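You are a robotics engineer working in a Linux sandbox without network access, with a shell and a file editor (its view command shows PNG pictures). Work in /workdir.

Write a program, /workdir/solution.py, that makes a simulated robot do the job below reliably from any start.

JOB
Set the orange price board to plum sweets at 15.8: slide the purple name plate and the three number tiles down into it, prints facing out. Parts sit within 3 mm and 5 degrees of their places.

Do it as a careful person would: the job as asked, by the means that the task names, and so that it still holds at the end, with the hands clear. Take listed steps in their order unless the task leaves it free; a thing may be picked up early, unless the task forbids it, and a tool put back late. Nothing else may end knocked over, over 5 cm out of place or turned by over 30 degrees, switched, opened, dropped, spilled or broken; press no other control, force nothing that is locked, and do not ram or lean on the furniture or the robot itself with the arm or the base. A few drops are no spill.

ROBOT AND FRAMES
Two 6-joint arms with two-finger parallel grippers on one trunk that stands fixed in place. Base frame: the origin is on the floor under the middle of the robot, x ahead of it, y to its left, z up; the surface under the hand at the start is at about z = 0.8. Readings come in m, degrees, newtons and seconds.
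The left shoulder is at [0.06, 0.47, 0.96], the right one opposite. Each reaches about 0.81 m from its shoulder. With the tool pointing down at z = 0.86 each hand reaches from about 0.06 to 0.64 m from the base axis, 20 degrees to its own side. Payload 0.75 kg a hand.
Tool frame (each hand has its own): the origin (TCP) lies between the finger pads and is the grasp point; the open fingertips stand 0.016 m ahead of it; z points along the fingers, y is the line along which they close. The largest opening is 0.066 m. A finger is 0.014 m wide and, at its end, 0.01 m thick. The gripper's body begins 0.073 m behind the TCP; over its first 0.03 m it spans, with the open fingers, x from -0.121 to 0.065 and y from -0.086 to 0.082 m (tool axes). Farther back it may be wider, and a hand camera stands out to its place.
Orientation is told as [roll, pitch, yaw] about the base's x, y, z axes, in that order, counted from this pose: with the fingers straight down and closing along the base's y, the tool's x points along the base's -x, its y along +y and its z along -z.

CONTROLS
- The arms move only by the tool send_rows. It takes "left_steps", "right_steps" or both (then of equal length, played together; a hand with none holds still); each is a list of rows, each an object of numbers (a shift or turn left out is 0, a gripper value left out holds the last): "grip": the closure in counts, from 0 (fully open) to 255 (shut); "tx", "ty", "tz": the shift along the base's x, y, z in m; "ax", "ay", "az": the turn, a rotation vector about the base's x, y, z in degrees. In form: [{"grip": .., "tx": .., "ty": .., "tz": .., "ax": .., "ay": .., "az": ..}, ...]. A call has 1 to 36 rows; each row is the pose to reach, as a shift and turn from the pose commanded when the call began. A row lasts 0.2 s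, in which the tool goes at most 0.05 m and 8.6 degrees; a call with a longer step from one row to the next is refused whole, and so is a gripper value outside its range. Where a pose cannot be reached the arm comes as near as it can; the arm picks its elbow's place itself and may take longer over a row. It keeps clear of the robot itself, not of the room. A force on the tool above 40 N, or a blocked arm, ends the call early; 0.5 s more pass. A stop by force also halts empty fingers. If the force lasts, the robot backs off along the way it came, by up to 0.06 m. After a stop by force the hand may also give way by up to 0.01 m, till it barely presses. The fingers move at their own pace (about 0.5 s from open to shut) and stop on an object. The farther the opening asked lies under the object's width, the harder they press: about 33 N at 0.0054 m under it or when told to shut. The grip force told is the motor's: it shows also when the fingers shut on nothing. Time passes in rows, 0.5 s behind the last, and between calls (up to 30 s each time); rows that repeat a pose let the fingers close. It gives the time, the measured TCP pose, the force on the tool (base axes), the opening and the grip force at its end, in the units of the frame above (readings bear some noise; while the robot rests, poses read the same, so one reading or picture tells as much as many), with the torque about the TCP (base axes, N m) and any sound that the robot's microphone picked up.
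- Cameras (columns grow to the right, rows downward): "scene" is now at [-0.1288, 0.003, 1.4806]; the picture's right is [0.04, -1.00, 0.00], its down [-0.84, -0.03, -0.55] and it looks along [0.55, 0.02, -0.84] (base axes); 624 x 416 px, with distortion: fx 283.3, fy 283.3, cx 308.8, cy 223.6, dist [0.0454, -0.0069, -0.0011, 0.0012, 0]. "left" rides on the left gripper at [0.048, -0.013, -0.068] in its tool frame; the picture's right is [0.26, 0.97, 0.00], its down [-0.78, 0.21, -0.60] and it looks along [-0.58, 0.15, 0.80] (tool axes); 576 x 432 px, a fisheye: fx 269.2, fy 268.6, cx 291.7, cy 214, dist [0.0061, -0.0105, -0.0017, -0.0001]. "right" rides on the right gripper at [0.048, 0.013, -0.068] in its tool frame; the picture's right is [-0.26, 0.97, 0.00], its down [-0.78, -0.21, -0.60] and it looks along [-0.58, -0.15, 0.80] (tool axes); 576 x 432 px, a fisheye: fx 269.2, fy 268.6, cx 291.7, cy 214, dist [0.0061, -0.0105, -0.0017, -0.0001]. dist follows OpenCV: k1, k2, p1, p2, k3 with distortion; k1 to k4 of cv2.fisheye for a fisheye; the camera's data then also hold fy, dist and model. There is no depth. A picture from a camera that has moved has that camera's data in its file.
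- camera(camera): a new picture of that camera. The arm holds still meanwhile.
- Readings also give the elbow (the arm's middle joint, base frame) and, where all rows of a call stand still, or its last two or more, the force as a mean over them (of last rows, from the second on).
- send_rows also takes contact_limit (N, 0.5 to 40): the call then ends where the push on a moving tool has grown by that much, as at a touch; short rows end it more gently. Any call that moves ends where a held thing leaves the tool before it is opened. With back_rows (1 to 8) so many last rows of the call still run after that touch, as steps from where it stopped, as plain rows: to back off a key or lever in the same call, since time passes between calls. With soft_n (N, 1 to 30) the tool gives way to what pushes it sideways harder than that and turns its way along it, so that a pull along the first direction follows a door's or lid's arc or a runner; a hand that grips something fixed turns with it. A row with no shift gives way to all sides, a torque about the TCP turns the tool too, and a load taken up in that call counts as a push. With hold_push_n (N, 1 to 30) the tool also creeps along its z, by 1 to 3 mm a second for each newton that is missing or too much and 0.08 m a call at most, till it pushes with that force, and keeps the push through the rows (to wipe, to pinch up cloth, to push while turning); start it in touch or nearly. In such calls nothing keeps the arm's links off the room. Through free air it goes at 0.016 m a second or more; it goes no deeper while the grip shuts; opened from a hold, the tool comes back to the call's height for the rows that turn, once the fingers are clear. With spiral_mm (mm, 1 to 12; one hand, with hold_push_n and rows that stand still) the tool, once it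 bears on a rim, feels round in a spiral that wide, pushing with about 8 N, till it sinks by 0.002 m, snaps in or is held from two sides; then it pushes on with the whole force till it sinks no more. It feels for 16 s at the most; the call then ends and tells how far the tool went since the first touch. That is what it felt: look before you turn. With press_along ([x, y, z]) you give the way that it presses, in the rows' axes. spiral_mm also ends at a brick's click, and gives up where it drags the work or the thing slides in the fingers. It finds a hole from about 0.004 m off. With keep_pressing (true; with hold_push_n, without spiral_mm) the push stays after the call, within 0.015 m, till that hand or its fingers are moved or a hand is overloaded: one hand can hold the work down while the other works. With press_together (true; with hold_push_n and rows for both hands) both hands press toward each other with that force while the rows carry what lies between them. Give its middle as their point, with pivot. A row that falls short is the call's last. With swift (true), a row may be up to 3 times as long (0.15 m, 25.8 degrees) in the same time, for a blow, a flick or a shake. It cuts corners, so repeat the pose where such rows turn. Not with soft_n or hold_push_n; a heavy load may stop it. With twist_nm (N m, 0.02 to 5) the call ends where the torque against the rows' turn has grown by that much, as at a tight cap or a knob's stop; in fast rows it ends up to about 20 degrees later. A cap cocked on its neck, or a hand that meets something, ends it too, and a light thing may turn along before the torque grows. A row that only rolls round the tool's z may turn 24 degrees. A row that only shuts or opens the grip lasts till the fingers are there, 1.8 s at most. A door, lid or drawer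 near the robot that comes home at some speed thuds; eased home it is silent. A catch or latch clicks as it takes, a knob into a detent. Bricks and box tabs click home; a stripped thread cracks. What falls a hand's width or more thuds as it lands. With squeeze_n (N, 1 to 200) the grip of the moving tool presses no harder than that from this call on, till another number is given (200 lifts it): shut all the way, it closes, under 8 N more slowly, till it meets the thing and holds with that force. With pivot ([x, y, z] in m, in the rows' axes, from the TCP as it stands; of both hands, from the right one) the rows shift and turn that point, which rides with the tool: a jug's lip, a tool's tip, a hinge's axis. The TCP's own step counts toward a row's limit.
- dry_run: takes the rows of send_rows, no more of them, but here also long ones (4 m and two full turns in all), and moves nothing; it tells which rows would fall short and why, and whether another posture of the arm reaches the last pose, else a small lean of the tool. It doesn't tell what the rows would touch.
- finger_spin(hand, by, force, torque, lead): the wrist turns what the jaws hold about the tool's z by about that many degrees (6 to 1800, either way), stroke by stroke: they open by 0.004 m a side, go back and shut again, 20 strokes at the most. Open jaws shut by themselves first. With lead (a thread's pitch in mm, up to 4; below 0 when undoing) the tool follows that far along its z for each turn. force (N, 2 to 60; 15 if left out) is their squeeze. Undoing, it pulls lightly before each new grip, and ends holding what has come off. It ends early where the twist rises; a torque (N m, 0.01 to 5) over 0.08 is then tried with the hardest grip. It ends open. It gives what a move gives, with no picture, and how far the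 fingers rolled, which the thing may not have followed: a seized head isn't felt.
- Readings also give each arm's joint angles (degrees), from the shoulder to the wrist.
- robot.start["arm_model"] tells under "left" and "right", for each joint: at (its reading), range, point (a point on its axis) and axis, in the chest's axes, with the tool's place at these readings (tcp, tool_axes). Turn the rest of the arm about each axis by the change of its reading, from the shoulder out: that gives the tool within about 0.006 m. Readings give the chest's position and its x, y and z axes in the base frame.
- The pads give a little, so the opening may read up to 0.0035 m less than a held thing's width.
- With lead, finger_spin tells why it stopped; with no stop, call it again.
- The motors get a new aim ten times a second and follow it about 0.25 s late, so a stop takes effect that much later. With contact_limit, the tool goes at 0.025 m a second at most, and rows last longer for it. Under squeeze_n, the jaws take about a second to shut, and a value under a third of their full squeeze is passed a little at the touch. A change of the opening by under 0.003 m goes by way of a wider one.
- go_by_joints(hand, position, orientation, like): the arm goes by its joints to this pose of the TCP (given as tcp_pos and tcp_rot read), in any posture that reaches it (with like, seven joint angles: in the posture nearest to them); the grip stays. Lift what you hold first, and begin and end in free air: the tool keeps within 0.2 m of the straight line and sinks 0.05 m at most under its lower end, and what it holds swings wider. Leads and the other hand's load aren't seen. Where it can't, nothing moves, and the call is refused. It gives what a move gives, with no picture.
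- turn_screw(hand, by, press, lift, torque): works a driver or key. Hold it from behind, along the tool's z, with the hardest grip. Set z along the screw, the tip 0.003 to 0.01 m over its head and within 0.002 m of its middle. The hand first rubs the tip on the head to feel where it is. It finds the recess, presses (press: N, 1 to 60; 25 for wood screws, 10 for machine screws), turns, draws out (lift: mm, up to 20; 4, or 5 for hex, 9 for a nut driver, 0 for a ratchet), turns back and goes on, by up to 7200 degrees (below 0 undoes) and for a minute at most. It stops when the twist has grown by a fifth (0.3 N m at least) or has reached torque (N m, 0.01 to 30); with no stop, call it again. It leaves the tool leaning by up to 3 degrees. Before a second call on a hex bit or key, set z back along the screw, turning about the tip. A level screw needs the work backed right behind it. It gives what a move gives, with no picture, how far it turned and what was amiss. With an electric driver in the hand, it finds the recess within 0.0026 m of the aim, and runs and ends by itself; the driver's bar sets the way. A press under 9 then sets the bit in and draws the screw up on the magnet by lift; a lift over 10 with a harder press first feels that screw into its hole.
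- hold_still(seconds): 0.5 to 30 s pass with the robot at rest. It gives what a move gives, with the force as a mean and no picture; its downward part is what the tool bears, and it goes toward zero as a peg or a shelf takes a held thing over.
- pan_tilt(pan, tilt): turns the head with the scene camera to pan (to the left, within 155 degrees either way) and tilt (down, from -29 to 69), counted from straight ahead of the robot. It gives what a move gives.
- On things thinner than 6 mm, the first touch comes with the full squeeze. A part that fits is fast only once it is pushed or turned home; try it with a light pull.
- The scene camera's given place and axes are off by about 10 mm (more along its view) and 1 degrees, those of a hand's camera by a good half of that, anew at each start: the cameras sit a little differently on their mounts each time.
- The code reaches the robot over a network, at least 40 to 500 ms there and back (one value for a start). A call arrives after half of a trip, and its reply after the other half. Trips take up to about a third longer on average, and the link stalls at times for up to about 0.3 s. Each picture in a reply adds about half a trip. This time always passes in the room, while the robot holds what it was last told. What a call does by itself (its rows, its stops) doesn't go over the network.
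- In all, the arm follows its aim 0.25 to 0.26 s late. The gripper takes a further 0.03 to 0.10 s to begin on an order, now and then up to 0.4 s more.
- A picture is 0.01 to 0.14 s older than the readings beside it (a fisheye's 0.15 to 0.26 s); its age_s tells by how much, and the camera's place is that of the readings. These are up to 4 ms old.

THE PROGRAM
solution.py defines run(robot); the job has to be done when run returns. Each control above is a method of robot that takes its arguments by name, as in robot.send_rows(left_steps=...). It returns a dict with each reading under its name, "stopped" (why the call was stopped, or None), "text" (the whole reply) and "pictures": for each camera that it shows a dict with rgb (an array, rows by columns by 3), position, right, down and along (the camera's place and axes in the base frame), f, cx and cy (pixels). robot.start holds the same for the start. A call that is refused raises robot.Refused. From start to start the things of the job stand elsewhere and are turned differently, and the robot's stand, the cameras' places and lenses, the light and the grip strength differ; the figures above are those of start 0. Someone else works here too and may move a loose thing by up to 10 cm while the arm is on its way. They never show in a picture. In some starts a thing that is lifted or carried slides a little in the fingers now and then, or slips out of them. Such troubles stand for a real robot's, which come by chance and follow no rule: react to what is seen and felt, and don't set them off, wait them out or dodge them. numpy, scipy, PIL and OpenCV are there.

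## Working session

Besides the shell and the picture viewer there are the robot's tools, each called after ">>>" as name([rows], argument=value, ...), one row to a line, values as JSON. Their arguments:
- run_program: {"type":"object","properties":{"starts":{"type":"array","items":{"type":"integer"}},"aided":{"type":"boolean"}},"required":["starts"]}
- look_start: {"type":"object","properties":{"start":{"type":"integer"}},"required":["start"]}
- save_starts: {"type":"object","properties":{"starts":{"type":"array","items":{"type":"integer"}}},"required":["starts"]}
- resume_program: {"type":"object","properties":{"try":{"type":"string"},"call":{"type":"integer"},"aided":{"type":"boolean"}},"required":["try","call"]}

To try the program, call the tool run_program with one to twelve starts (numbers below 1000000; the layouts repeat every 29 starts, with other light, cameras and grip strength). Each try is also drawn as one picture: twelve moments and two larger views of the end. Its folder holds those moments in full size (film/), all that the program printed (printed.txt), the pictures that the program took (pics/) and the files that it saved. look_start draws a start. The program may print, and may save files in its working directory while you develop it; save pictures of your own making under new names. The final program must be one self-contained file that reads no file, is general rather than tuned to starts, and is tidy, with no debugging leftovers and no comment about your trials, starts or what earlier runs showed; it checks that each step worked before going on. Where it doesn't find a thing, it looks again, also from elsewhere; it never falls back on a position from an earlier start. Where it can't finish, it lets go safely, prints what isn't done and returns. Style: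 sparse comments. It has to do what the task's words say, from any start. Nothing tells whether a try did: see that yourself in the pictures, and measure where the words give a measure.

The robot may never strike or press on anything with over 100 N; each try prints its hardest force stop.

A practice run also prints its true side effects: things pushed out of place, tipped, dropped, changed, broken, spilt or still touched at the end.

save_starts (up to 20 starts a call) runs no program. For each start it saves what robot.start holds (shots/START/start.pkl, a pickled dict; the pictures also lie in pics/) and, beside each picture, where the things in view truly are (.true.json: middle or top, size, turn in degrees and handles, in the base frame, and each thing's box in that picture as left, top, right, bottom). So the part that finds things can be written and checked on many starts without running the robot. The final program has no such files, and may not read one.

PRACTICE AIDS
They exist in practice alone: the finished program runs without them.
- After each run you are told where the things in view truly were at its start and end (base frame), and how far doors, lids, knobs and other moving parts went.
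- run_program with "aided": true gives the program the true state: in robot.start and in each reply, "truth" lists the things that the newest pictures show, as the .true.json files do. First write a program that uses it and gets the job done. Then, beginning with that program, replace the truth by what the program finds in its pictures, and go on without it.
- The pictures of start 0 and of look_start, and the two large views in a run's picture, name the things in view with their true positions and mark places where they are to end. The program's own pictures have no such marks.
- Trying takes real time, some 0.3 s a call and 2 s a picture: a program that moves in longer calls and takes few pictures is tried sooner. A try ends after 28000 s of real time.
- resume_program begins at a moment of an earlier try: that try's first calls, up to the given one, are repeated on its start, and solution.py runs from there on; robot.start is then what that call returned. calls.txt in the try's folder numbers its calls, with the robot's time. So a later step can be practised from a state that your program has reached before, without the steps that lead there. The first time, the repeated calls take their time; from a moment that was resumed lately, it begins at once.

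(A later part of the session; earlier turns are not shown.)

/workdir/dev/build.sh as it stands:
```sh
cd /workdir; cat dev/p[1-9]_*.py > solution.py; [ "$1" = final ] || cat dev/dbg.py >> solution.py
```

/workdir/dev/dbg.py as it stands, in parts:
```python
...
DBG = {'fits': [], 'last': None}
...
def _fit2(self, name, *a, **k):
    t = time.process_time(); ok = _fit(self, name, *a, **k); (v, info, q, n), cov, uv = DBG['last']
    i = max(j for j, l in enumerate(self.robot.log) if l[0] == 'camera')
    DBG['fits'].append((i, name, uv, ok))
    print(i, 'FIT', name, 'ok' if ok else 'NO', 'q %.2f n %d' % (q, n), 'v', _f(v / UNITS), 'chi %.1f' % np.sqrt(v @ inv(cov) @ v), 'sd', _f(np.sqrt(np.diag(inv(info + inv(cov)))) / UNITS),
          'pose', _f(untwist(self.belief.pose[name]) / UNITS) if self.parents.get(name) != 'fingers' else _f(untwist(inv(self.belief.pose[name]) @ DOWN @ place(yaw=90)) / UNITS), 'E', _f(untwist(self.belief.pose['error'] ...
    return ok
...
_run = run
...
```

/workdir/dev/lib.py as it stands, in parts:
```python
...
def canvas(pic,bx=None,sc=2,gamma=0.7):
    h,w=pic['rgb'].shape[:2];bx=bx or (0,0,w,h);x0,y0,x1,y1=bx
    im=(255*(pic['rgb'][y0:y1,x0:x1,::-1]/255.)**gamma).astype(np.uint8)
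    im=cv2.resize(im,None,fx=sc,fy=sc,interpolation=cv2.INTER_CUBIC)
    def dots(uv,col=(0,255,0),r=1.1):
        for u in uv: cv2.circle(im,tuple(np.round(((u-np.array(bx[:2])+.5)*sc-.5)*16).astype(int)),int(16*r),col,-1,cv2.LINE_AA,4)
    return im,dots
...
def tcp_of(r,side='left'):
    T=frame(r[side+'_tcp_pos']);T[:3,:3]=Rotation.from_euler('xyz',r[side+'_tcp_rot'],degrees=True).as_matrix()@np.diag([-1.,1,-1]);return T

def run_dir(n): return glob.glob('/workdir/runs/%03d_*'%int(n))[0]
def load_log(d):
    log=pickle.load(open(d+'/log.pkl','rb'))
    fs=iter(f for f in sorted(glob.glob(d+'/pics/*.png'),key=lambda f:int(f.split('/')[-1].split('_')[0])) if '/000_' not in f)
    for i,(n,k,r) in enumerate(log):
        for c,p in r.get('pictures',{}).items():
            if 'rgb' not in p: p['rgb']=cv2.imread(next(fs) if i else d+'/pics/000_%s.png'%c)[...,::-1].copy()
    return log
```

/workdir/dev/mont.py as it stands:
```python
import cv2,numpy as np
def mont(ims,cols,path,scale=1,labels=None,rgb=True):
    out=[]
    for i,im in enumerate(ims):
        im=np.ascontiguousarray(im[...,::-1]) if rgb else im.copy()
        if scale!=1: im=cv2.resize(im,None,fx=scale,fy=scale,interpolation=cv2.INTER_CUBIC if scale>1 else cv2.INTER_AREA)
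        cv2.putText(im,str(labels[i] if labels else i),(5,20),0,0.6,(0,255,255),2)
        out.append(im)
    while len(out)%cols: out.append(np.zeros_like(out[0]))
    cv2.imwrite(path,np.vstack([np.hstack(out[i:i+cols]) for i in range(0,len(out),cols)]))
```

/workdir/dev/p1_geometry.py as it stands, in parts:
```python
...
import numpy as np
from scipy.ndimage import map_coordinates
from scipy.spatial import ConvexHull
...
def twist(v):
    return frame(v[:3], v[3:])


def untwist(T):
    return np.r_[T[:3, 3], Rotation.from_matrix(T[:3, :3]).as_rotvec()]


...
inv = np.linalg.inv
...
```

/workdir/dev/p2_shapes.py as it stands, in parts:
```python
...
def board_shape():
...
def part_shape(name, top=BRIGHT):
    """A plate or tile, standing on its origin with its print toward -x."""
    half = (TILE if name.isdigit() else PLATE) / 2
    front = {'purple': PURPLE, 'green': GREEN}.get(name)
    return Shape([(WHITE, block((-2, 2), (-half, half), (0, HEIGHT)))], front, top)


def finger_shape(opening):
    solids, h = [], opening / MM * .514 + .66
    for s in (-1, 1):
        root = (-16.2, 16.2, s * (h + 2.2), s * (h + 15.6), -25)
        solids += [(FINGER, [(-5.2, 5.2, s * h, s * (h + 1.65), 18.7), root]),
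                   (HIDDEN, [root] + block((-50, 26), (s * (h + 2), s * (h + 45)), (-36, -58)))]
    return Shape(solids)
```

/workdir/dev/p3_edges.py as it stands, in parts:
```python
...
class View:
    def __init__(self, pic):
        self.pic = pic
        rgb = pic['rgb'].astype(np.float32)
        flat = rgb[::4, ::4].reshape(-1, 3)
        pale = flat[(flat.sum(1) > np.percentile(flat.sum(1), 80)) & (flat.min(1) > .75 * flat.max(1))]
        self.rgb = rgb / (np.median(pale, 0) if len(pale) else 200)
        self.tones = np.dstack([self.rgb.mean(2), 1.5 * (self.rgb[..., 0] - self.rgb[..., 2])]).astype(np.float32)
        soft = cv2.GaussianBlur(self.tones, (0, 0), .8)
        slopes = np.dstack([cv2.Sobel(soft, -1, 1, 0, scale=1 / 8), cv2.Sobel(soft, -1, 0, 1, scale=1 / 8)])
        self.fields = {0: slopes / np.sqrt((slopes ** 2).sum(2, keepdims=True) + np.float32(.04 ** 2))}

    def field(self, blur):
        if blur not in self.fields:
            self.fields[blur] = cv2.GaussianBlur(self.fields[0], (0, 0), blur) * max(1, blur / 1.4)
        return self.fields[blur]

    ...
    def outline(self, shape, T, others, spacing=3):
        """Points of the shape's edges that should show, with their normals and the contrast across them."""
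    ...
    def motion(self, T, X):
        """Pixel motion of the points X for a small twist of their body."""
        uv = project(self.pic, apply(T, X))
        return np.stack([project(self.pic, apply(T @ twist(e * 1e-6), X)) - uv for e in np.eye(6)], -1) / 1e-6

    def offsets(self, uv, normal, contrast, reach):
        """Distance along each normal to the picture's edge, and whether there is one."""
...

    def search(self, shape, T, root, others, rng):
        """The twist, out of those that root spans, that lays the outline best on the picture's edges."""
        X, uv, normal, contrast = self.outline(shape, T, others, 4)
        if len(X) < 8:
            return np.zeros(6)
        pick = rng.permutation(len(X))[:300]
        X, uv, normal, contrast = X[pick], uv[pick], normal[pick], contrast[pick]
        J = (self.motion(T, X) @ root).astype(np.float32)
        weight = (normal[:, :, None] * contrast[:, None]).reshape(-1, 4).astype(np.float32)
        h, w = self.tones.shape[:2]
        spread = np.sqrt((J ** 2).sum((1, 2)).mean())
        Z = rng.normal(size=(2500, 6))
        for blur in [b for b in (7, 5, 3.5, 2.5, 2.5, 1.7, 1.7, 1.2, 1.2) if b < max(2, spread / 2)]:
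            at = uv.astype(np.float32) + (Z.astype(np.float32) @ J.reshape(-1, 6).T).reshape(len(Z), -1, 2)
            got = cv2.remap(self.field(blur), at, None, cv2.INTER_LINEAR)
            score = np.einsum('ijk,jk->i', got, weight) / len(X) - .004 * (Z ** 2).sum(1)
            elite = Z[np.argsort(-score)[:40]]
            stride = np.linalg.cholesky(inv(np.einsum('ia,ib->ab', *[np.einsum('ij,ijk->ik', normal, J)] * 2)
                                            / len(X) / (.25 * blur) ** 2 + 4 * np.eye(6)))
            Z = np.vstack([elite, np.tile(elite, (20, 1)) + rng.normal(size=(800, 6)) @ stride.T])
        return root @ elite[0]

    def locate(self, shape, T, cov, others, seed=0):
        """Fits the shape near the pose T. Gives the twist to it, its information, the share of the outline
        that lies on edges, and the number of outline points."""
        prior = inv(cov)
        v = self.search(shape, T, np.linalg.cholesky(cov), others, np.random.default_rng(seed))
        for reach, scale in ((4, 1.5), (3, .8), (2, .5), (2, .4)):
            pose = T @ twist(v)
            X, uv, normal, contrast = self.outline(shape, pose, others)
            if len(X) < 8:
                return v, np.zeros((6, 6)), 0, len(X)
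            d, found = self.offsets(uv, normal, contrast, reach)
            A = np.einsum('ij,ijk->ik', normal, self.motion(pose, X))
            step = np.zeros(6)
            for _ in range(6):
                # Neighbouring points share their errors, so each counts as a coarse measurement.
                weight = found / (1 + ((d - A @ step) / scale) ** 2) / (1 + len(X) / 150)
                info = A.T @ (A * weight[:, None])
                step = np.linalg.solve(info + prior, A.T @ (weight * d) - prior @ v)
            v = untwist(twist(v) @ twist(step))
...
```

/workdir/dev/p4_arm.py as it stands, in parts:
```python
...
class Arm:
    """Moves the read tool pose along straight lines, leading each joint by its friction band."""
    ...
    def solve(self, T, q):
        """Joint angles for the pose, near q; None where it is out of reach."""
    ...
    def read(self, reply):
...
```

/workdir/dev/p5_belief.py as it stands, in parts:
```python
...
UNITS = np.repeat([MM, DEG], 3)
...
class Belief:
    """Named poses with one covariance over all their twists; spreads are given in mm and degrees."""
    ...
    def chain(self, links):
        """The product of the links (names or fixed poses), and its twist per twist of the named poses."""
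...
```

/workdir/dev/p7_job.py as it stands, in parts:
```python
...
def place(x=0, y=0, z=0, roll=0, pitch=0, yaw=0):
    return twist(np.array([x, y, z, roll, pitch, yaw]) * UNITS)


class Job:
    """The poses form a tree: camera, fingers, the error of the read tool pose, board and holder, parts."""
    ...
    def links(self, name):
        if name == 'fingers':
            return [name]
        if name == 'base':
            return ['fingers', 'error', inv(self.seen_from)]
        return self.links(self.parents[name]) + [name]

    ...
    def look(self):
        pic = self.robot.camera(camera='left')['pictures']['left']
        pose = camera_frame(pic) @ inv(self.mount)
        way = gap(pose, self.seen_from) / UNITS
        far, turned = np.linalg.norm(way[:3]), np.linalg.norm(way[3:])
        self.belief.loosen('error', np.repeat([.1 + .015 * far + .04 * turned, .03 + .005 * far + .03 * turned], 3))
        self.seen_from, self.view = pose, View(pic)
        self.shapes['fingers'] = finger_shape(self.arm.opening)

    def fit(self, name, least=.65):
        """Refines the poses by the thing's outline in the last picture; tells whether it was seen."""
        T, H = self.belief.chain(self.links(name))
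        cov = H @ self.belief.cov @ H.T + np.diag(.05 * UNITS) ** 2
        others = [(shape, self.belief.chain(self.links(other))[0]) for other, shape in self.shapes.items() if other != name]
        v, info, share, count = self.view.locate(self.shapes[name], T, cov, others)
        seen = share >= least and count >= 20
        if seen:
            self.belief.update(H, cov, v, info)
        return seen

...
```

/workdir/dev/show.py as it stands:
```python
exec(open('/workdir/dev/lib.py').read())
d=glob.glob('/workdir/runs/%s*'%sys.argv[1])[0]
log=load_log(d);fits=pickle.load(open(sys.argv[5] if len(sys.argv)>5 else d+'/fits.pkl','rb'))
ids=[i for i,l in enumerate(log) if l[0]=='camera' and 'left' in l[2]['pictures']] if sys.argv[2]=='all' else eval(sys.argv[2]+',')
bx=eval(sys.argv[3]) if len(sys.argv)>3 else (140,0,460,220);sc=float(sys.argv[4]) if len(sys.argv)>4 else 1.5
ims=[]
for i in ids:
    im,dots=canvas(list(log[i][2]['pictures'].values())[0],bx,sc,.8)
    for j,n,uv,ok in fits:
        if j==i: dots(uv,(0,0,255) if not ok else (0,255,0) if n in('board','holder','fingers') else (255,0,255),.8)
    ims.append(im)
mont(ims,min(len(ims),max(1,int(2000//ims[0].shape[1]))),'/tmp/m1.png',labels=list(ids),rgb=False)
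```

View /tmp/m1.png

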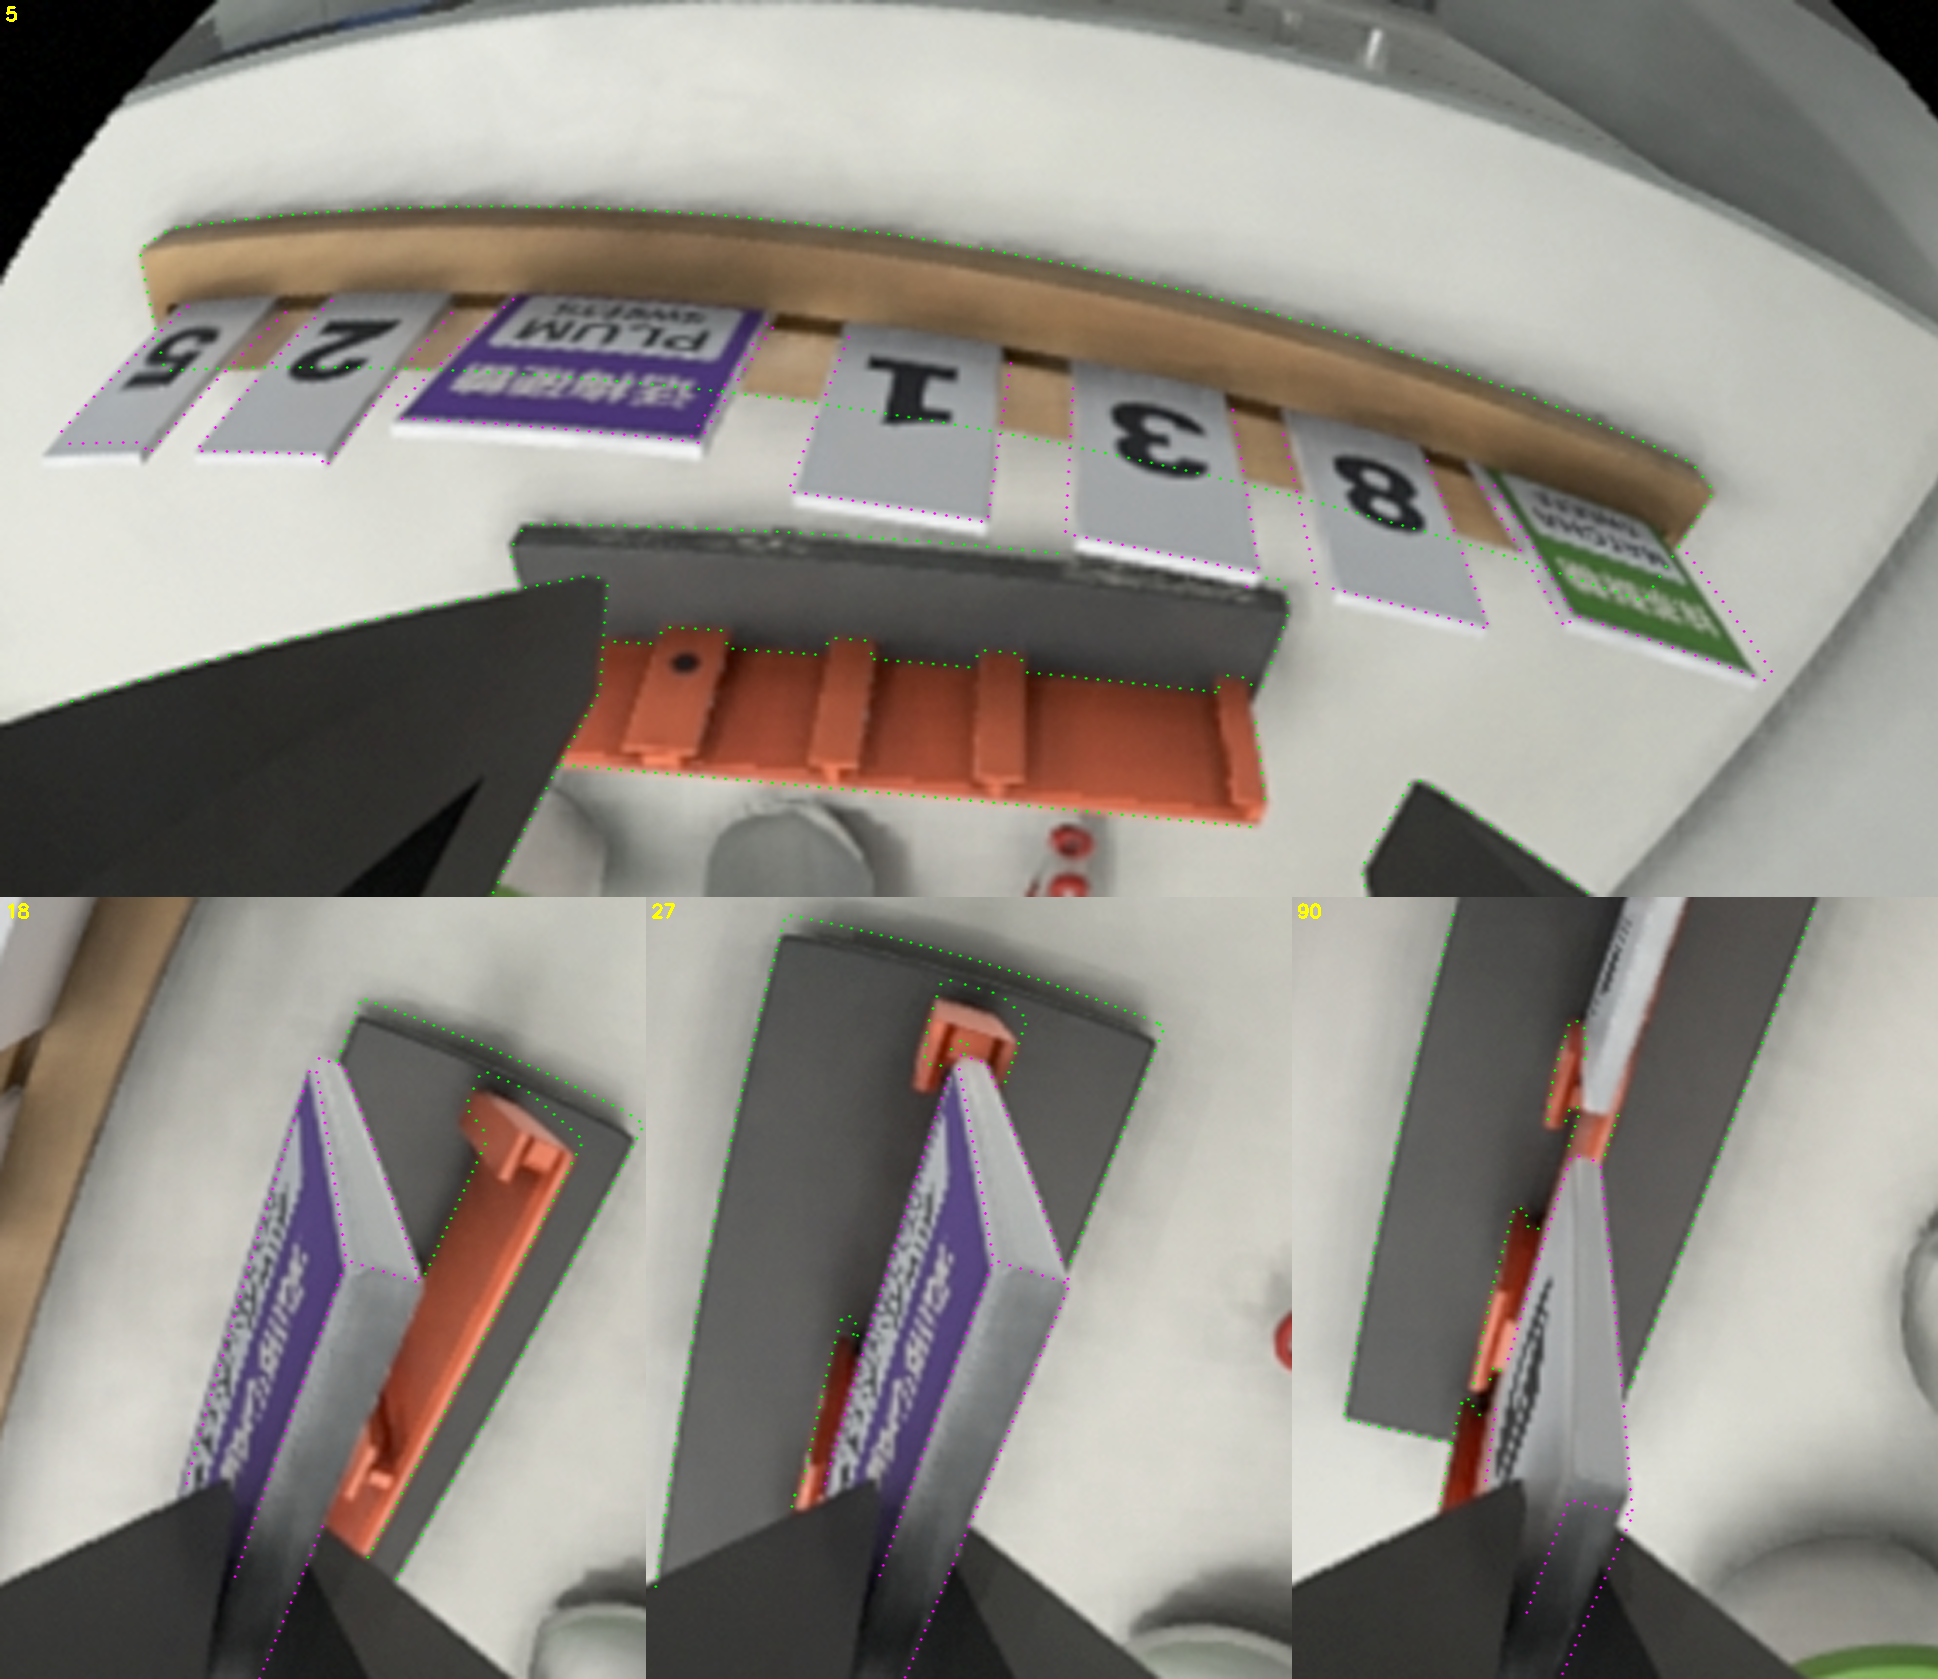

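```bash
cd /workdir; python - <<'E'
s=open('dev/p3_edges.py').read()
a=s.index('    def search')
s=s[:a]+'''    def search(self, shape, T, root, others, rng):
        """The twist, out of those that root spans, that lays the outline best on the picture's edges."""
        X, uv, normal, contrast = self.outline(shape, T, others)
        if len(X) < 8:
            return np.zeros(6)
        J = self.motion(T, X) @ root
        A = np.einsum('ij,ijk->ik', normal, J)
        # Short edges count the more, the fewer others tell the same.
        leverage = np.einsum('ij,ij->i', A @ inv(A.T @ A + 30 * np.eye(6)), A)
        worth = .3 / len(X) + .7 * leverage / leverage.sum()
        pick = np.searchsorted(np.cumsum(worth), (np.arange(250) + .5) / 250)
        uv, J, A = uv[pick].astype(np.float32), J[pick].astype(np.float32), A[pick]
        weight = (normal[pick, :, None] * contrast[pick, None]).reshape(-1, 4).astype(np.float32) / len(pick)
        spread = np.sqrt((A ** 2).sum(1).mean())
        Z = rng.normal(size=(2500, 6)) * rng.uniform(0, 1.5, (2500, 1))
        for blur in [b for b in (7, 5, 5, 3.5, 2.5, 2.5, 1.7, 1.7, 1.2, 1.2, .8, .8) if b < max(2, spread / 1.5)]:
            at = uv + (Z.astype(np.float32) @ J.reshape(-1, 6).T).reshape(len(Z), -1, 2)
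            score = np.einsum('ijk,jk->i', cv2.remap(self.field(blur), at, None, cv2.INTER_LINEAR), weight)
            elite = Z[np.argsort(.003 * (Z ** 2).sum(1) - score)[:40]]
            stride = np.linalg.cholesky(inv(A.T @ A / len(A) / (.3 * blur) ** 2 + 4 * np.eye(6)))
            steps = rng.normal(size=(800, 6)) * rng.uniform(.3, 2, (800, 1))
            Z = np.vstack([elite, np.tile(elite, (20, 1)) + steps @ stride.T])
        return root @ elite[0]

    def locate(self, shape, T, cov, others):
        """Fits the shape near the pose T. Gives the twist to it, its information, and the share of the outline
        that lies on edges, overall and for the worst way of moving."""
        prior, root, rng = inv(cov), np.linalg.cholesky(cov), np.random.default_rng(0)
        v = self.search(shape, T, root, others, rng)
        v = untwist(twist(v) @ twist(self.search(shape, T @ twist(v), .6 * root, others, rng)))
        for reach, scale in ((3, 1.2), (3, .8), (2, .5), (2, .4)):
            pose = T @ twist(v)
            X, uv, normal, contrast = self.outline(shape, pose, others)
            if len(X) < 20:
                return v, np.zeros((6, 6)), 0, 0
            d, found = self.offsets(uv, normal, contrast, reach)
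            A = np.einsum('ij,ijk->ik', normal, self.motion(pose, X))
            step = np.zeros(6)
            for _ in range(6):
                # Neighbouring points share their errors, so each counts as a coarse measurement.
                weight = found / (1 + ((d - A @ step) / scale) ** 2) / (1 + len(X) / 150)
                info = A.T @ (A * weight[:, None])
                step = np.linalg.solve(info + prior, A.T @ (weight * d) - prior @ v)
            v = untwist(twist(v) @ twist(step))
        matched, A = found & (abs(d - A @ step) < 1), A @ root
        worst = eigh(A[matched].T @ A[matched] + np.eye(6), A.T @ A + np.eye(6), eigvals_only=True)[0]
        return v, info, matched.mean(), worst
'''
open('dev/p3_edges.py','w').write(s)
s=open('dev/p1_geometry.py').read()
s=s.replace("from scipy.ndimage","from scipy.linalg import eigh\nfrom scipy.ndimage");open('dev/p1_geometry.py','w').write(s)
s=open('dev/p7_job.py').read()
s=s.replace("v, info, share, count =","v, info, share, worst =").replace("share >= least and count >= 20","share >= least")
s=s.replace("[.1 + .015 * far + .04 * turned, .03 + .005 * far + .03 * turned]","[.1 + .035 * far + .05 * turned, .03 + .008 * far + .03 * turned]")
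open('dev/p7_job.py','w').write(s)
s=open('dev/dbg.py').read()
s=s.replace("'q %.2f n %d' % (q, n)","'q %.2f %.2f n %d' % (q, n, len(uv))");open('dev/dbg.py','w').write(s)
E
cat > dev/replay.py <<'E'
# replays the pictures and readings of a run through the current perception; call order of the pictures must be the same
import sys
exec(open('/workdir/dev/lib.py').read())
exec(open('/workdir/dev/dbg.py').read())
d=run_dir(sys.argv[1]);log=load_log(d)
class Replay:
    start=log[0][2]
    class Refused(Exception): pass
    i=0
    def camera(s,**k):
        s.i=next((j for j in range(s.i+1,len(log)) if log[j][0]=='camera'),None)
        if s.i is None: raise s.Refused('log over')
        return log[s.i][2]
rp=Replay()
def nextcam(): return next((j for j in range(rp.i+1,len(log)) if log[j][0]=='camera'),len(log))
def last_read(): return [l[2] for l in log[:nextcam()] if l[0]!='camera'][-1]
def fake_move(self,T,*a,**k): self.pose=T;self.opening=last_read()['left_grip_width']
def fake_grip(self,o,*a,**k):
    self.opening=last_read()['left_grip_width']
    if o==0:
        j=next(j for j in range(rp.i,len(log)) if log[j][0]=='send_rows' and 'grip' in log[j][1]['left_steps'][0]);self.pose=tcp_of(log[j-1][2] if log[j-1][0]!='camera' else log[j-2][2])
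Arm.move=fake_move;Arm.grip=fake_grip;Arm.jump=lambda s,T:None;Job.go=_go
class Rec2:
    start=rp.start;Refused=rp.Refused
    @property
    def log(s): return log[:rp.i+1]
    def camera(s,**k): return rp.camera(**k)
MEAS=[]
_up=Belief.update
_f3=Job.fit
def _f4(self,name,*a,**k):
    T=self.belief.chain(self.links(name))[0];ok=_f3(self,name,*a,**k);(v,info,q,w),cov,uv=DBG['last']
    MEAS.append(dict(i=rp.i,name=name,parent=self.parents.get(name),T=T@twist(v),v=v,cov=cov,info=info,q=q,w=w,read=self.seen_from,ok=ok,joints=last_read(),F=self.belief.pose['fingers'],E=self.belief.pose['error'],pose=self.belief.pose[name]));return ok
Job.fit=_f4
_run(Rec2())
pickle.dump(DBG['fits'],open('/tmp/fits%s.pkl'%sys.argv[1],'wb'));pickle.dump(MEAS,open('/tmp/meas%s.pkl'%sys.argv[1],'wb'))
E
time python dev/replay.py 10 > /tmp/r10.txt; sed 's/ sd \[[^]]*\]//' /tmp/r10.txt | cut -c1-160 | awk '$1<60 || $1==77|| $1==88 || $1==114 || $1==124'
```

```text
5 FIT fingers ok q 0.99 0.92 n 199 v [5.2 -2.2 -13.2 -0.6 0.6 0.6] chi 3.0 pose [-1.0 2.6 70.1 31.1 24.5 -71.5] E 
5 FIT holder ok q 0.66 0.26 n 288 v [13.8 0.4 -0.2 -1.0 -1.1 -0.1] chi 1.0 pose [316.1 234.5 800.0 -0.0 0.0 -0.3] E [-2.8 1.7 2.5 0.8 -1.1 -0.5]
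5 FIT purple ok q 0.72 0.50 n 61 v [0.1 -1.3 -0.2 0.2 -0.9 0.2] chi 0.6 pose [-0.0 -62.0 5.0 -0.0 -0.8 0.1] E 
5 FIT green ok q 0.66 0.25 n 57 v [0.0 -0.1 -0.0 -0.0 -2.9 0.0] chi 0.8 pose [-0.0 196.9 5.0 -0.0 -2.2 0.0] E 
5 FIT 1 ok q 0.66 0.40 n 44 v [0.1 2.5 -0.3 -0.4 6.2 -0.1] chi 2.1 pose [0.0 11.9 5.0 -0.0 5.0 0.0] E 
5 FIT 2 ok q 0.86 0.69 n 43 v [-0.1 -4.9 0.1 0.1 6.2 -0.0] chi 2.7 pose [-0.0 -137.8 5.0 0.0 5.3 -0.0] E 
5 FIT 3 ok q 0.72 0.48 n 43 v [0.1 2.2 -0.2 -0.2 3.6 -0.0] chi 1.4 pose [0.0 68.2 5.0 -0.0 3.2 0.0] E 
5 FIT 5 ok q 0.50 0.07 n 41 v [-0.2 -3.8 0.2 0.0 3.1 -0.0] chi 1.8 pose [-0.1 -196.1 5.0 0.0 2.8 -0.0] E 
5 FIT 8 ok q 0.66 0.28 n 44 v [0.1 1.0 -0.1 -0.1 2.3 -0.0] chi 0.9 pose [0.0 123.4 5.0 -0.0 2.1 0.0] E 
5 FIT board ok q 0.87 0.66 n 188 v [-7.6 0.2 -2.9 0.1 1.0 -3.9] chi 1.7 pose [438.3 249.7 800.0 -0.0 -0.0 7.3] E [-6.2 3.8 1.2 1.8 2.0 0.9]
7 FIT holder ok q 0.99 0.56 n 163 v [-7.5 7.0 -2.8 -4.4 0.7 -0.3] chi 1.9 pose [327.6 239.9 800.0 -0.0 0.0 0.9] E [6.5 -4.1 -2.4 2.4 -2.4 1.0]
7 FIT purple ok q 0.94 0.59 n 79 v [-0.1 -4.5 0.3 1.2 1.0 -0.1] chi 1.8 pose [0.0 -64.1 5.0 0.0 -3.8 0.2] E 
9 FIT holder ok q 0.96 0.07 n 211 v [0.2 -0.8 -1.0 -1.2 -0.2 0.8] chi 2.4 pose [326.5 239.7 800.0 -0.0 -0.0 1.3] E [1.0 -0.6 -2.7 3.1 -2.5 0.6]
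9 FIT purple ok q 0.92 0.42 n 134 v [-0.1 2.0 -0.0 -0.1 0.1 -0.1] chi 1.1 pose [-0.0 -64.8 5.0 0.0 -3.7 0.1] E 
18 FIT purple ok q 0.52 0.22 n 146 v [-0.0 -0.5 -0.3 -1.4 -0.4 0.5] chi 1.8 pose [0.5 1.0 75.6 -6.7 0.4 -0.4] E 
18 FIT board ok q 0.83 0.10 n 173 v [16.0 -7.8 3.3 -0.6 -0.7 -2.3] chi 2.4 pose [440.0 250.9 800.0 -0.0 -0.0 5.8] E [-0.6 13.9 -4.7 2.7 -3.1 1.6]
20 FIT purple ok q 0.62 0.21 n 150 v [-0.3 0.1 1.0 -0.1 0.0 -0.3] chi 1.1 pose [0.8 0.9 74.7 -6.6 0.4 -0.1] E 
20 FIT board ok q 0.76 0.27 n 185 v [0.1 -3.1 -2.2 -0.7 -0.3 -0.3] chi 1.8 pose [439.7 249.5 800.0 -0.0 -0.0 5.1] E [0.2 13.0 -1.8 2.3 -3.8 1.3]
22 FIT purple ok q 0.65 0.43 n 171 v [-0.5 0.1 0.6 -0.1 0.2 -0.2] chi 1.9 pose [1.0 0.6 74.2 -6.5 0.2 0.1] E 
22 FIT board ok q 0.76 0.30 n 186 v [0.6 -0.2 -0.5 0.2 -0.3 0.2] chi 1.0 pose [439.8 249.4 800.0 -0.0 -0.0 5.1] E [-0.2 12.5 -1.5 2.0 -3.6 1.1]
27 FIT purple ok q 0.75 0.46 n 174 v [-0.3 0.1 0.3 -0.0 0.1 -0.1] chi 1.5 pose [1.2 0.5 73.9 -6.5 0.1 0.2] E 
27 FIT board ok q 0.81 0.13 n 188 v [0.1 0.2 -0.1 0.1 -0.1 0.0] chi 0.6 pose [439.6 249.6 800.0 -0.0 -0.0 5.2] E [-0.3 12.6 -1.5 1.9 -3.5 1.1]
41 FIT board ok q 0.82 0.18 n 375 v [0.5 0.3 0.6 -0.3 0.0 0.3] chi 1.2 pose [439.5 249.9 800.0 -0.0 -0.0 5.2] E [0.4 13.0 -1.7 1.9 -3.9 1.0]
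41 FIT purple ok q 0.83 0.08 n 149 v [-0.5 -0.3 4.2 0.3 -0.5 0.0] chi 2.0 pose [-0.4 75.0 18.1 0.2 -0.5 -0.0] E 
44 FIT holder ok q 1.00 1.00 n 140 v [-8.5 6.6 1.7 0.8 0.8 1.4] chi 2.0 pose [326.7 241.3 800.1 0.0 -0.0 -1.2] E [4.3 5.6 -4.2 2.3 -3.1 -1.2]
44 FIT 1 ok q 0.93 0.86 n 86 v [-0.1 -6.0 -0.2 0.6 0.6 0.1] chi 2.1 pose [-0.1 9.4 5.0 -0.0 2.9 0.1] E 
46 FIT holder ok q 0.99 0.95 n 143 v [-0.4 1.2 -0.2 0.2 -0.1 0.4] chi 0.8 pose [326.0 242.0 800.1 0.0 -0.0 -0.6] E [-2.1 6.9 -2.9 2.6 -2.4 -1.1]
46 FIT 1 ok q 0.98 0.74 n 115 v [-0.1 0.3 -0.4 -0.2 0.2 0.2] chi 1.2 pose [-0.2 9.1 4.9 -0.1 3.1 0.2] E 
52 FIT 1 ok q 0.82 0.30 n 99 v [-0.9 -1.1 0.2 -0.6 0.6 -0.3] chi 1.0 pose [0.1 2.7 75.4 -7.4 -0.6 0.2] E 
52 FIT board ok q 1.00 0.96 n 258 v [0.5 -6.4 0.3 -1.0 -0.2 -2.1] chi 1.8 pose [439.4 250.8 799.9 -0.0 -0.0 4.7] E [-3.8 7.3 -2.2 2.8 -3.4 0.8]
54 FIT 1 ok q 0.84 0.31 n 106 v [0.0 -0.1 0.1 -0.1 -0.0 0.0] chi 0.4 pose [0.1 2.7 75.3 -7.3 -0.5 0.2] E 
54 FIT board ok q 1.00 0.87 n 220 v [0.8 -1.8 -0.7 -0.1 -0.3 0.0] chi 1.4 pose [439.4 249.9 799.9 -0.0 -0.0 4.4] E [-4.2 7.1 -1.5 2.4 -3.5 0.5]
56 FIT 1 ok q 0.83 0.32 n 104 v [-0.1 -0.1 0.0 -0.1 0.0 -0.1] chi 0.6 pose [0.2 2.7 75.3 -7.2 -0.6 0.2] E 
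56 FIT board ok q 0.97 0.86 n 194 v [0.0 0.1 -0.1 -0.0 -0.1 0.2] chi 0.9 pose [439.4 250.0 799.9 -0.0 -0.0 4.4] E [-4.1 6.7 -1.5 2.3 -3.6 0.3]
58 FIT 1 ok q 0.84 0.33 n 100 v [-0.0 0.1 -0.1 0.1 0.0 -0.0] chi 0.3 pose [0.1 2.7 75.4 -7.3 -0.6 0.2] E 
58 FIT board ok q 0.96 0.88 n 189 v [0.2 -0.1 -0.0 -0.1 -0.1 0.1] chi 0.7 pose [439.4 250.0 799.9 -0.0 -0.0 4.4] E [-4.1 6.7 -1.5 2.2 -3.6 0.2]
77 FIT holder ok q 0.90 0.43 n 61 v [-18.9 14.7 7.0 1.5 1.4 0.3] chi 2.1 pose [326.1 242.4 800.1 0.0 -0.0 -1.6] E [6.5 -5.2 -4.8 3.4 -2.1 -1.2]
77 FIT 5 ok q 0.89 0.31 n 74 v [-0.5 -3.9 -0.7 1.2 4.6 0.1] chi 2.8 pose [-0.1 -201.0 5.0 0.0 3.5 0.1] E 
88 FIT 5 ok q 0.68 0.23 n 107 v [-0.9 -1.6 0.2 -0.8 0.6 -0.2] chi 1.1 pose [0.1 1.2 75.3 -7.2 -0.6 0.1] E 
88 FIT board ok q 0.88 0.46 n 223 v [14.9 -14.7 0.1 -1.8 -2.0 -1.2] chi 1.9 pose [439.2 247.9 799.9 -0.0 -0.0 3.3] E [-0.3 4.6 -2.6 2.7 -3.4 -0.5]
114 FIT holder ok q 0.93 0.80 n 221 v [12.5 3.6 1.7 0.1 -1.0 1.2] chi 1.5 pose [325.7 242.3 800.1 0.1 -0.0 -2.5] E [3.1 11.0 -4.2 1.0 -3.5 -2.4]
114 FIT 8 ok q 0.96 0.61 n 57 v [-0.2 -2.3 -0.1 0.0 1.3 0.2] chi 1.2 pose [0.0 121.5 5.0 -0.0 2.9 0.1] E 
124 FIT 8 ok q 0.67 0.23 n 109 v [-0.6 0.2 -0.6 -0.4 0.4 0.2] chi 0.9 pose [0.1 1.2 74.6 -7.6 -0.4 -0.2] E 
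124 FIT board ok q 0.82 0.27 n 153 v [-9.3 -1.5 -1.1 -0.0 0.9 -2.2] chi 1.5 pose [438.2 245.6 799.9 -0.0 -0.0 2.4] E [2.0 3.2 -2.4 2.9 -3.2 -1.4]
real	0m31.243s
user	0m47.080s
sys	0m0.588s
```

```bash
cd /workdir; python dev/show.py 010 18,41,124 "(210,0,440,260)" 2.85 /tmp/fits10.pkl
```

```text
(no output)
```

View /tmp/m1.png

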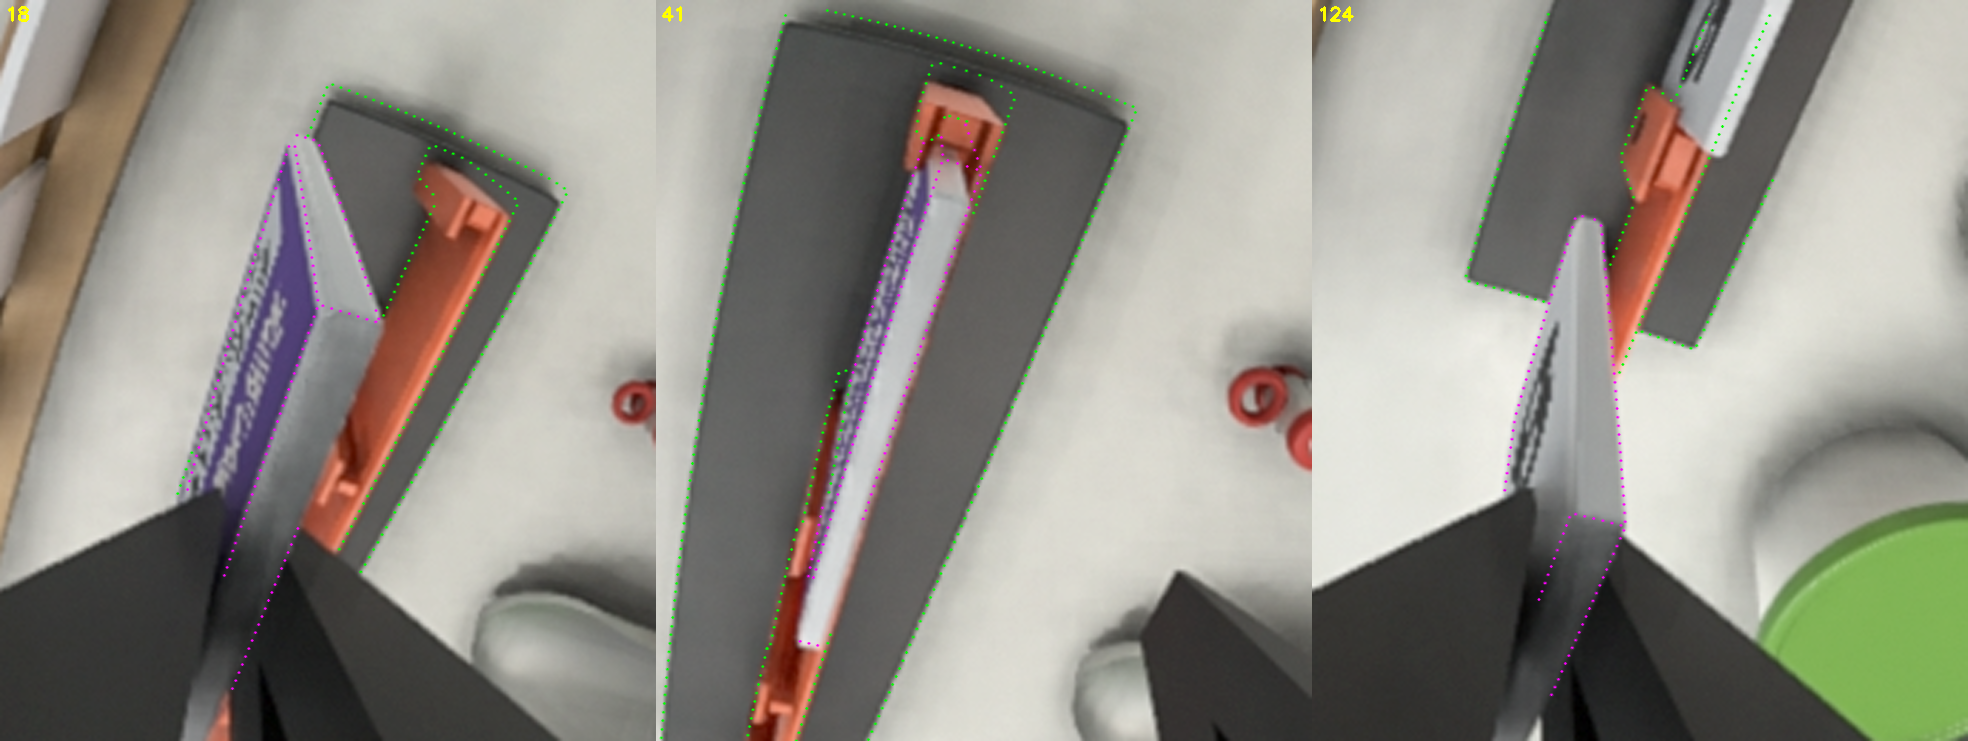

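```bash
cd /workdir; python - <<'E'
s=open('dev/p3_edges.py').read()
s=s.replace("""        self.fields = {0: slopes / np.sqrt((slopes ** 2).sum(2, keepdims=True) + np.float32(.04 ** 2))}
""","""        size = np.linalg.norm(slopes, axis=2) + 1e-6
        # Only sharp edges count, not the soft rims of shadows.
        sharp = np.maximum(size - cv2.GaussianBlur(size, (0, 0), 2.2), 0) ** 2
        self.fields = {0: slopes * (sharp / (sharp + .02 ** 2) / size)[..., None]}
""").replace("* max(1, blur / 1.4)","* max(1, blur)")
open('dev/p3_edges.py','w').write(s)
E
time python dev/replay.py 10 > /tmp/r10.txt; sed 's/ sd \[[^]]*\]//' /tmp/r10.txt | cut -c1-160 | awk '($1<45 && $1>5) || $1==5 && ($3=="holder"||$3=="board") || $1==111|| $1==88 || $1==114 || $1>=124'
```

```text
5 FIT holder ok q 0.66 0.26 n 288 v [13.8 0.4 -0.2 -1.0 -1.1 -0.1] chi 1.0 pose [316.1 234.5 800.0 -0.0 0.0 -0.3] E [-2.8 1.7 2.5 0.8 -1.1 -0.5]
5 FIT board ok q 0.87 0.66 n 188 v [-7.6 0.2 -2.8 0.1 1.0 -3.9] chi 1.7 pose [438.3 249.7 800.0 -0.0 -0.0 7.3] E [-6.1 3.8 1.2 1.8 2.0 0.9]
7 FIT holder ok q 0.99 0.56 n 163 v [-7.5 7.0 -2.8 -4.4 0.7 -0.3] chi 1.9 pose [327.6 239.9 800.0 -0.0 0.0 0.9] E [6.5 -4.1 -2.4 2.4 -2.4 1.0]
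7 FIT purple ok q 0.88 0.38 n 75 v [-0.1 -2.8 0.2 0.8 1.1 -0.0] chi 1.2 pose [0.0 -63.9 5.0 0.0 -3.8 0.2] E 
9 FIT holder ok q 0.96 0.07 n 211 v [0.2 -0.6 -0.5 -0.9 -0.2 0.8] chi 2.0 pose [327.1 239.9 800.0 -0.0 -0.0 1.2] E [3.1 -1.1 -2.9 3.1 -2.6 0.6]
9 FIT purple ok q 0.91 0.42 n 126 v [-0.1 -0.6 0.0 -0.0 0.1 -0.1] chi 0.5 pose [-0.1 -64.4 5.0 0.0 -3.7 0.1] E 
18 FIT purple ok q 0.52 0.20 n 147 v [-0.0 -0.4 -0.3 -1.4 -0.4 0.4] chi 1.8 pose [0.6 1.0 75.6 -6.6 0.4 -0.3] E 
18 FIT board ok q 0.83 0.12 n 175 v [15.7 -7.2 3.9 -0.5 -0.7 -2.3] chi 2.4 pose [440.3 251.1 800.0 -0.0 -0.0 5.8] E [-0.9 13.5 -5.3 2.7 -3.0 1.6]
20 FIT purple ok q 0.61 0.21 n 172 v [-0.3 0.1 1.0 -0.1 0.0 -0.2] chi 1.1 pose [0.8 0.9 74.7 -6.5 0.3 -0.1] E 
20 FIT board ok q 0.75 0.18 n 181 v [0.3 -6.3 -2.3 -0.9 -0.4 -0.3] chi 2.9 pose [439.8 248.1 800.0 -0.0 -0.0 4.6] E [-1.1 12.1 -2.0 2.1 -3.9 0.7]
22 FIT purple ok q 0.70 0.54 n 169 v [-0.5 0.2 0.6 -0.1 0.2 -0.2] chi 2.0 pose [1.1 0.6 74.1 -6.5 0.2 0.1] E 
22 FIT board ok q 0.81 0.24 n 175 v [0.6 -1.1 -0.9 0.2 -0.3 0.2] chi 1.3 pose [440.0 247.9 800.0 -0.0 -0.0 4.5] E [-2.4 11.5 -1.4 1.8 -3.7 0.5]
27 FIT purple ok q 0.76 0.46 n 174 v [-0.3 0.1 0.3 -0.0 0.1 -0.1] chi 1.4 pose [1.2 0.5 73.8 -6.5 0.0 0.2] E 
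27 FIT board ok q 0.80 0.27 n 173 v [0.1 -0.0 -0.0 0.0 -0.0 0.1] chi 0.4 pose [440.0 247.9 800.0 -0.0 -0.0 4.5] E [-2.6 11.4 -1.4 1.8 -3.6 0.4]
41 FIT board ok q 0.87 0.34 n 369 v [0.5 0.1 0.2 -0.1 0.0 0.2] chi 1.1 pose [439.9 248.1 800.0 -0.0 -0.0 4.5] E [-2.4 11.7 -1.5 1.7 -3.7 0.3]
41 FIT purple ok q 0.95 0.18 n 152 v [-0.4 -0.0 1.1 0.1 -0.4 -0.0] chi 1.2 pose [-0.3 75.2 15.1 0.1 -0.4 -0.1] E 
44 FIT holder ok q 1.00 1.00 n 142 v [-7.8 8.4 1.7 0.8 0.7 1.4] chi 2.1 pose [327.3 240.9 800.1 0.0 -0.0 -2.0] E [3.2 4.6 -4.2 2.0 -2.9 -2.0]
44 FIT 1 ok q 0.94 0.86 n 86 v [-0.1 -5.1 -0.3 0.4 0.7 0.1] chi 1.9 pose [-0.1 9.8 5.0 -0.0 2.9 0.1] E 
88 FIT 5 ok q 0.69 0.23 n 108 v [-0.9 -1.6 0.2 -0.8 0.6 -0.1] chi 1.0 pose [0.1 1.2 75.3 -7.3 -0.5 0.1] E 
88 FIT board ok q 0.88 0.46 n 223 v [12.8 -13.5 -0.0 -1.8 -1.9 -1.2] chi 1.8 pose [439.7 246.1 799.9 -0.1 -0.0 2.7] E [1.1 4.5 -2.7 2.7 -3.4 -1.1]
111 FIT board ok q 0.95 0.84 n 263 v [0.2 0.3 -0.0 0.0 -0.0 0.2] chi 1.1 pose [439.6 246.0 799.9 -0.0 -0.0 2.6] E [1.2 3.9 -2.0 2.1 -3.5 -1.6]
111 FIT 5 ok q 0.98 0.95 n 90 v [-0.3 -0.2 0.4 0.2 0.2 -0.2] chi 1.0 pose [-0.3 -34.9 14.4 0.2 0.1 -0.2] E 
114 FIT holder ok q 0.93 0.80 n 221 v [10.8 3.0 1.9 0.0 -0.8 1.2] chi 1.3 pose [326.4 241.9 800.1 0.1 0.0 -3.0] E [4.2 9.5 -4.4 1.0 -3.5 -2.9]
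114 FIT 8 ok q 0.96 0.58 n 50 v [-0.2 -3.1 0.0 0.1 1.2 0.1] chi 1.2 pose [-0.0 121.6 5.0 -0.1 2.8 0.1] E 
124 FIT 8 ok q 0.72 0.23 n 106 v [-0.6 0.3 -0.6 -0.3 0.4 0.1] chi 0.9 pose [0.1 1.2 74.6 -7.7 -0.4 -0.2] E 
124 FIT board ok q 0.86 0.50 n 168 v [-7.3 -0.6 -1.1 -0.0 0.8 -2.2] chi 1.4 pose [438.8 244.4 799.9 -0.1 -0.0 2.0] E [3.1 3.4 -2.5 2.8 -3.2 -1.8]
126 FIT 8 ok q 0.73 0.26 n 102 v [-0.1 -0.0 0.1 -0.1 0.0 0.0] chi 0.4 pose [0.2 1.2 74.5 -7.6 -0.4 -0.2] E 
126 FIT board ok q 1.00 1.00 n 157 v [0.7 -0.5 -0.5 -0.3 -0.1 -0.1] chi 0.7 pose [438.7 244.2 799.9 -0.1 -0.0 2.0] E [3.6 3.8 -2.4 2.7 -3.4 -1.7]
128 FIT 8 ok q 0.76 0.26 n 108 v [-0.1 -0.0 0.1 -0.0 0.0 -0.0] chi 0.4 pose [0.2 1.1 74.4 -7.6 -0.4 -0.2] E 
128 FIT board ok q 1.00 1.00 n 161 v [-0.4 -0.2 -0.2 -0.1 -0.2 0.2] chi 0.9 pose [438.6 244.3 799.9 -0.1 -0.0 2.0] E [3.6 3.2 -2.4 2.5 -3.6 -1.8]
133 FIT 8 ok q 0.78 0.26 n 109 v [-0.0 0.1 0.1 0.0 0.0 -0.0] chi 0.3 pose [0.2 1.1 74.3 -7.6 -0.4 -0.1] E 
133 FIT board ok q 0.99 0.99 n 169 v [0.2 -0.0 -0.0 -0.0 -0.1 0.1] chi 0.9 pose [438.7 244.4 799.9 -0.1 -0.0 2.0] E [3.5 3.3 -2.3 2.4 -3.6 -1.9]
149 FIT board ok q 0.96 0.55 n 200 v [-0.0 0.1 0.2 -0.0 -0.1 0.1] chi 0.6 pose [438.7 244.4 799.9 -0.1 -0.0 2.0] E [3.6 3.2 -2.6 2.3 -3.6 -2.0]
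149 FIT 8 NO q 0.45 0.21 n 70 v [-0.5 -0.2 1.1 0.2 -1.3 -0.1] chi 2.2 pose [0.0 -90.2 14.0 0.0 0.0 0.0] E 
real	0m31.789s
user	0m47.988s
sys	0m0.620s
```

```bash
cd /workdir; cat > /tmp/a.py <<'E'
exec(open('/workdir/dev/lib.py').read())
log=load_log(run_dir(10));M=pickle.load(open('/tmp/meas10.pkl','rb'))
ims=[]
for i in (18,41):
    m=[m for m in M if m['i']==i and m['name']=='board'][0];mp=[m for m in M if m['i']==i and m['name']=='purple'][0]
    v=View(log[i][2]['pictures']['left']);oth=[(part_shape('purple'),mp['T']),(finger_shape(log[i-1][2]['left_grip_width']),m['F'])]
    best=None
    for dy in (0,-2,-4,-6):
        T=m['T']@place(y=dy);w,info,q,wo=v.locate(board_shape(),T,np.diag(np.array([1,.7,2,1,1,.5])*UNITS)**2,oth);print(i,dy,w/UNITS,q,wo)
        if best is None or q>best[0]: best=(q,T@twist(w))
    im,dots=canvas(v.pic,(230,0,420,260),3.4,.8);dots(v.outline(board_shape(),best[1],oth)[1],r=.9);ims.append(im)
f=v.fields[0];ims.append(cv2.resize(np.clip(np.linalg.norm(f,axis=2)[0:260,230:420,None]*[255,255,255],0,255).astype(np.uint8),ims[0].shape[1::-1]))
mont(ims,3,'/tmp/m1.png',rgb=False)
E
python /tmp/a.py
```

```text
18 0 [ 0.31 -0.05 -0.76 -0.31 -0.06 -0.14] 0.8255813953488372 0.16618756865846038
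18 -2 [-0.14 -0.82  0.19  0.7   0.04  0.22] 0.7294117647058823 0.15477542132900024
18 -4 [ 0.18 -0.25 -0.47 -0.01 -0.03 -0.04] 0.8554216867469879 0.5005893851086555
18 -6 [ 0.47  0.79 -1.12 -0.7  -0.1  -0.3 ] 0.8545454545454545 0.41731640877171505
41 0 [-0.02  0.    0.    0.01  0.27  0.01] 0.8886198547215496 0.32276275471083776
41 -2 [-0.01  0.12 -0.34  0.27  0.28  0.02] 0.8641975308641975 0.02464822872244718
41 -4 [-0.01  0.04 -0.47  0.37  0.29  0.01] 0.8482587064676617 0.09694648835087813
41 -6 [-0.03  0.07 -0.12  0.1   0.29 -0.  ] 0.8145363408521303 0.030519764401188608
```

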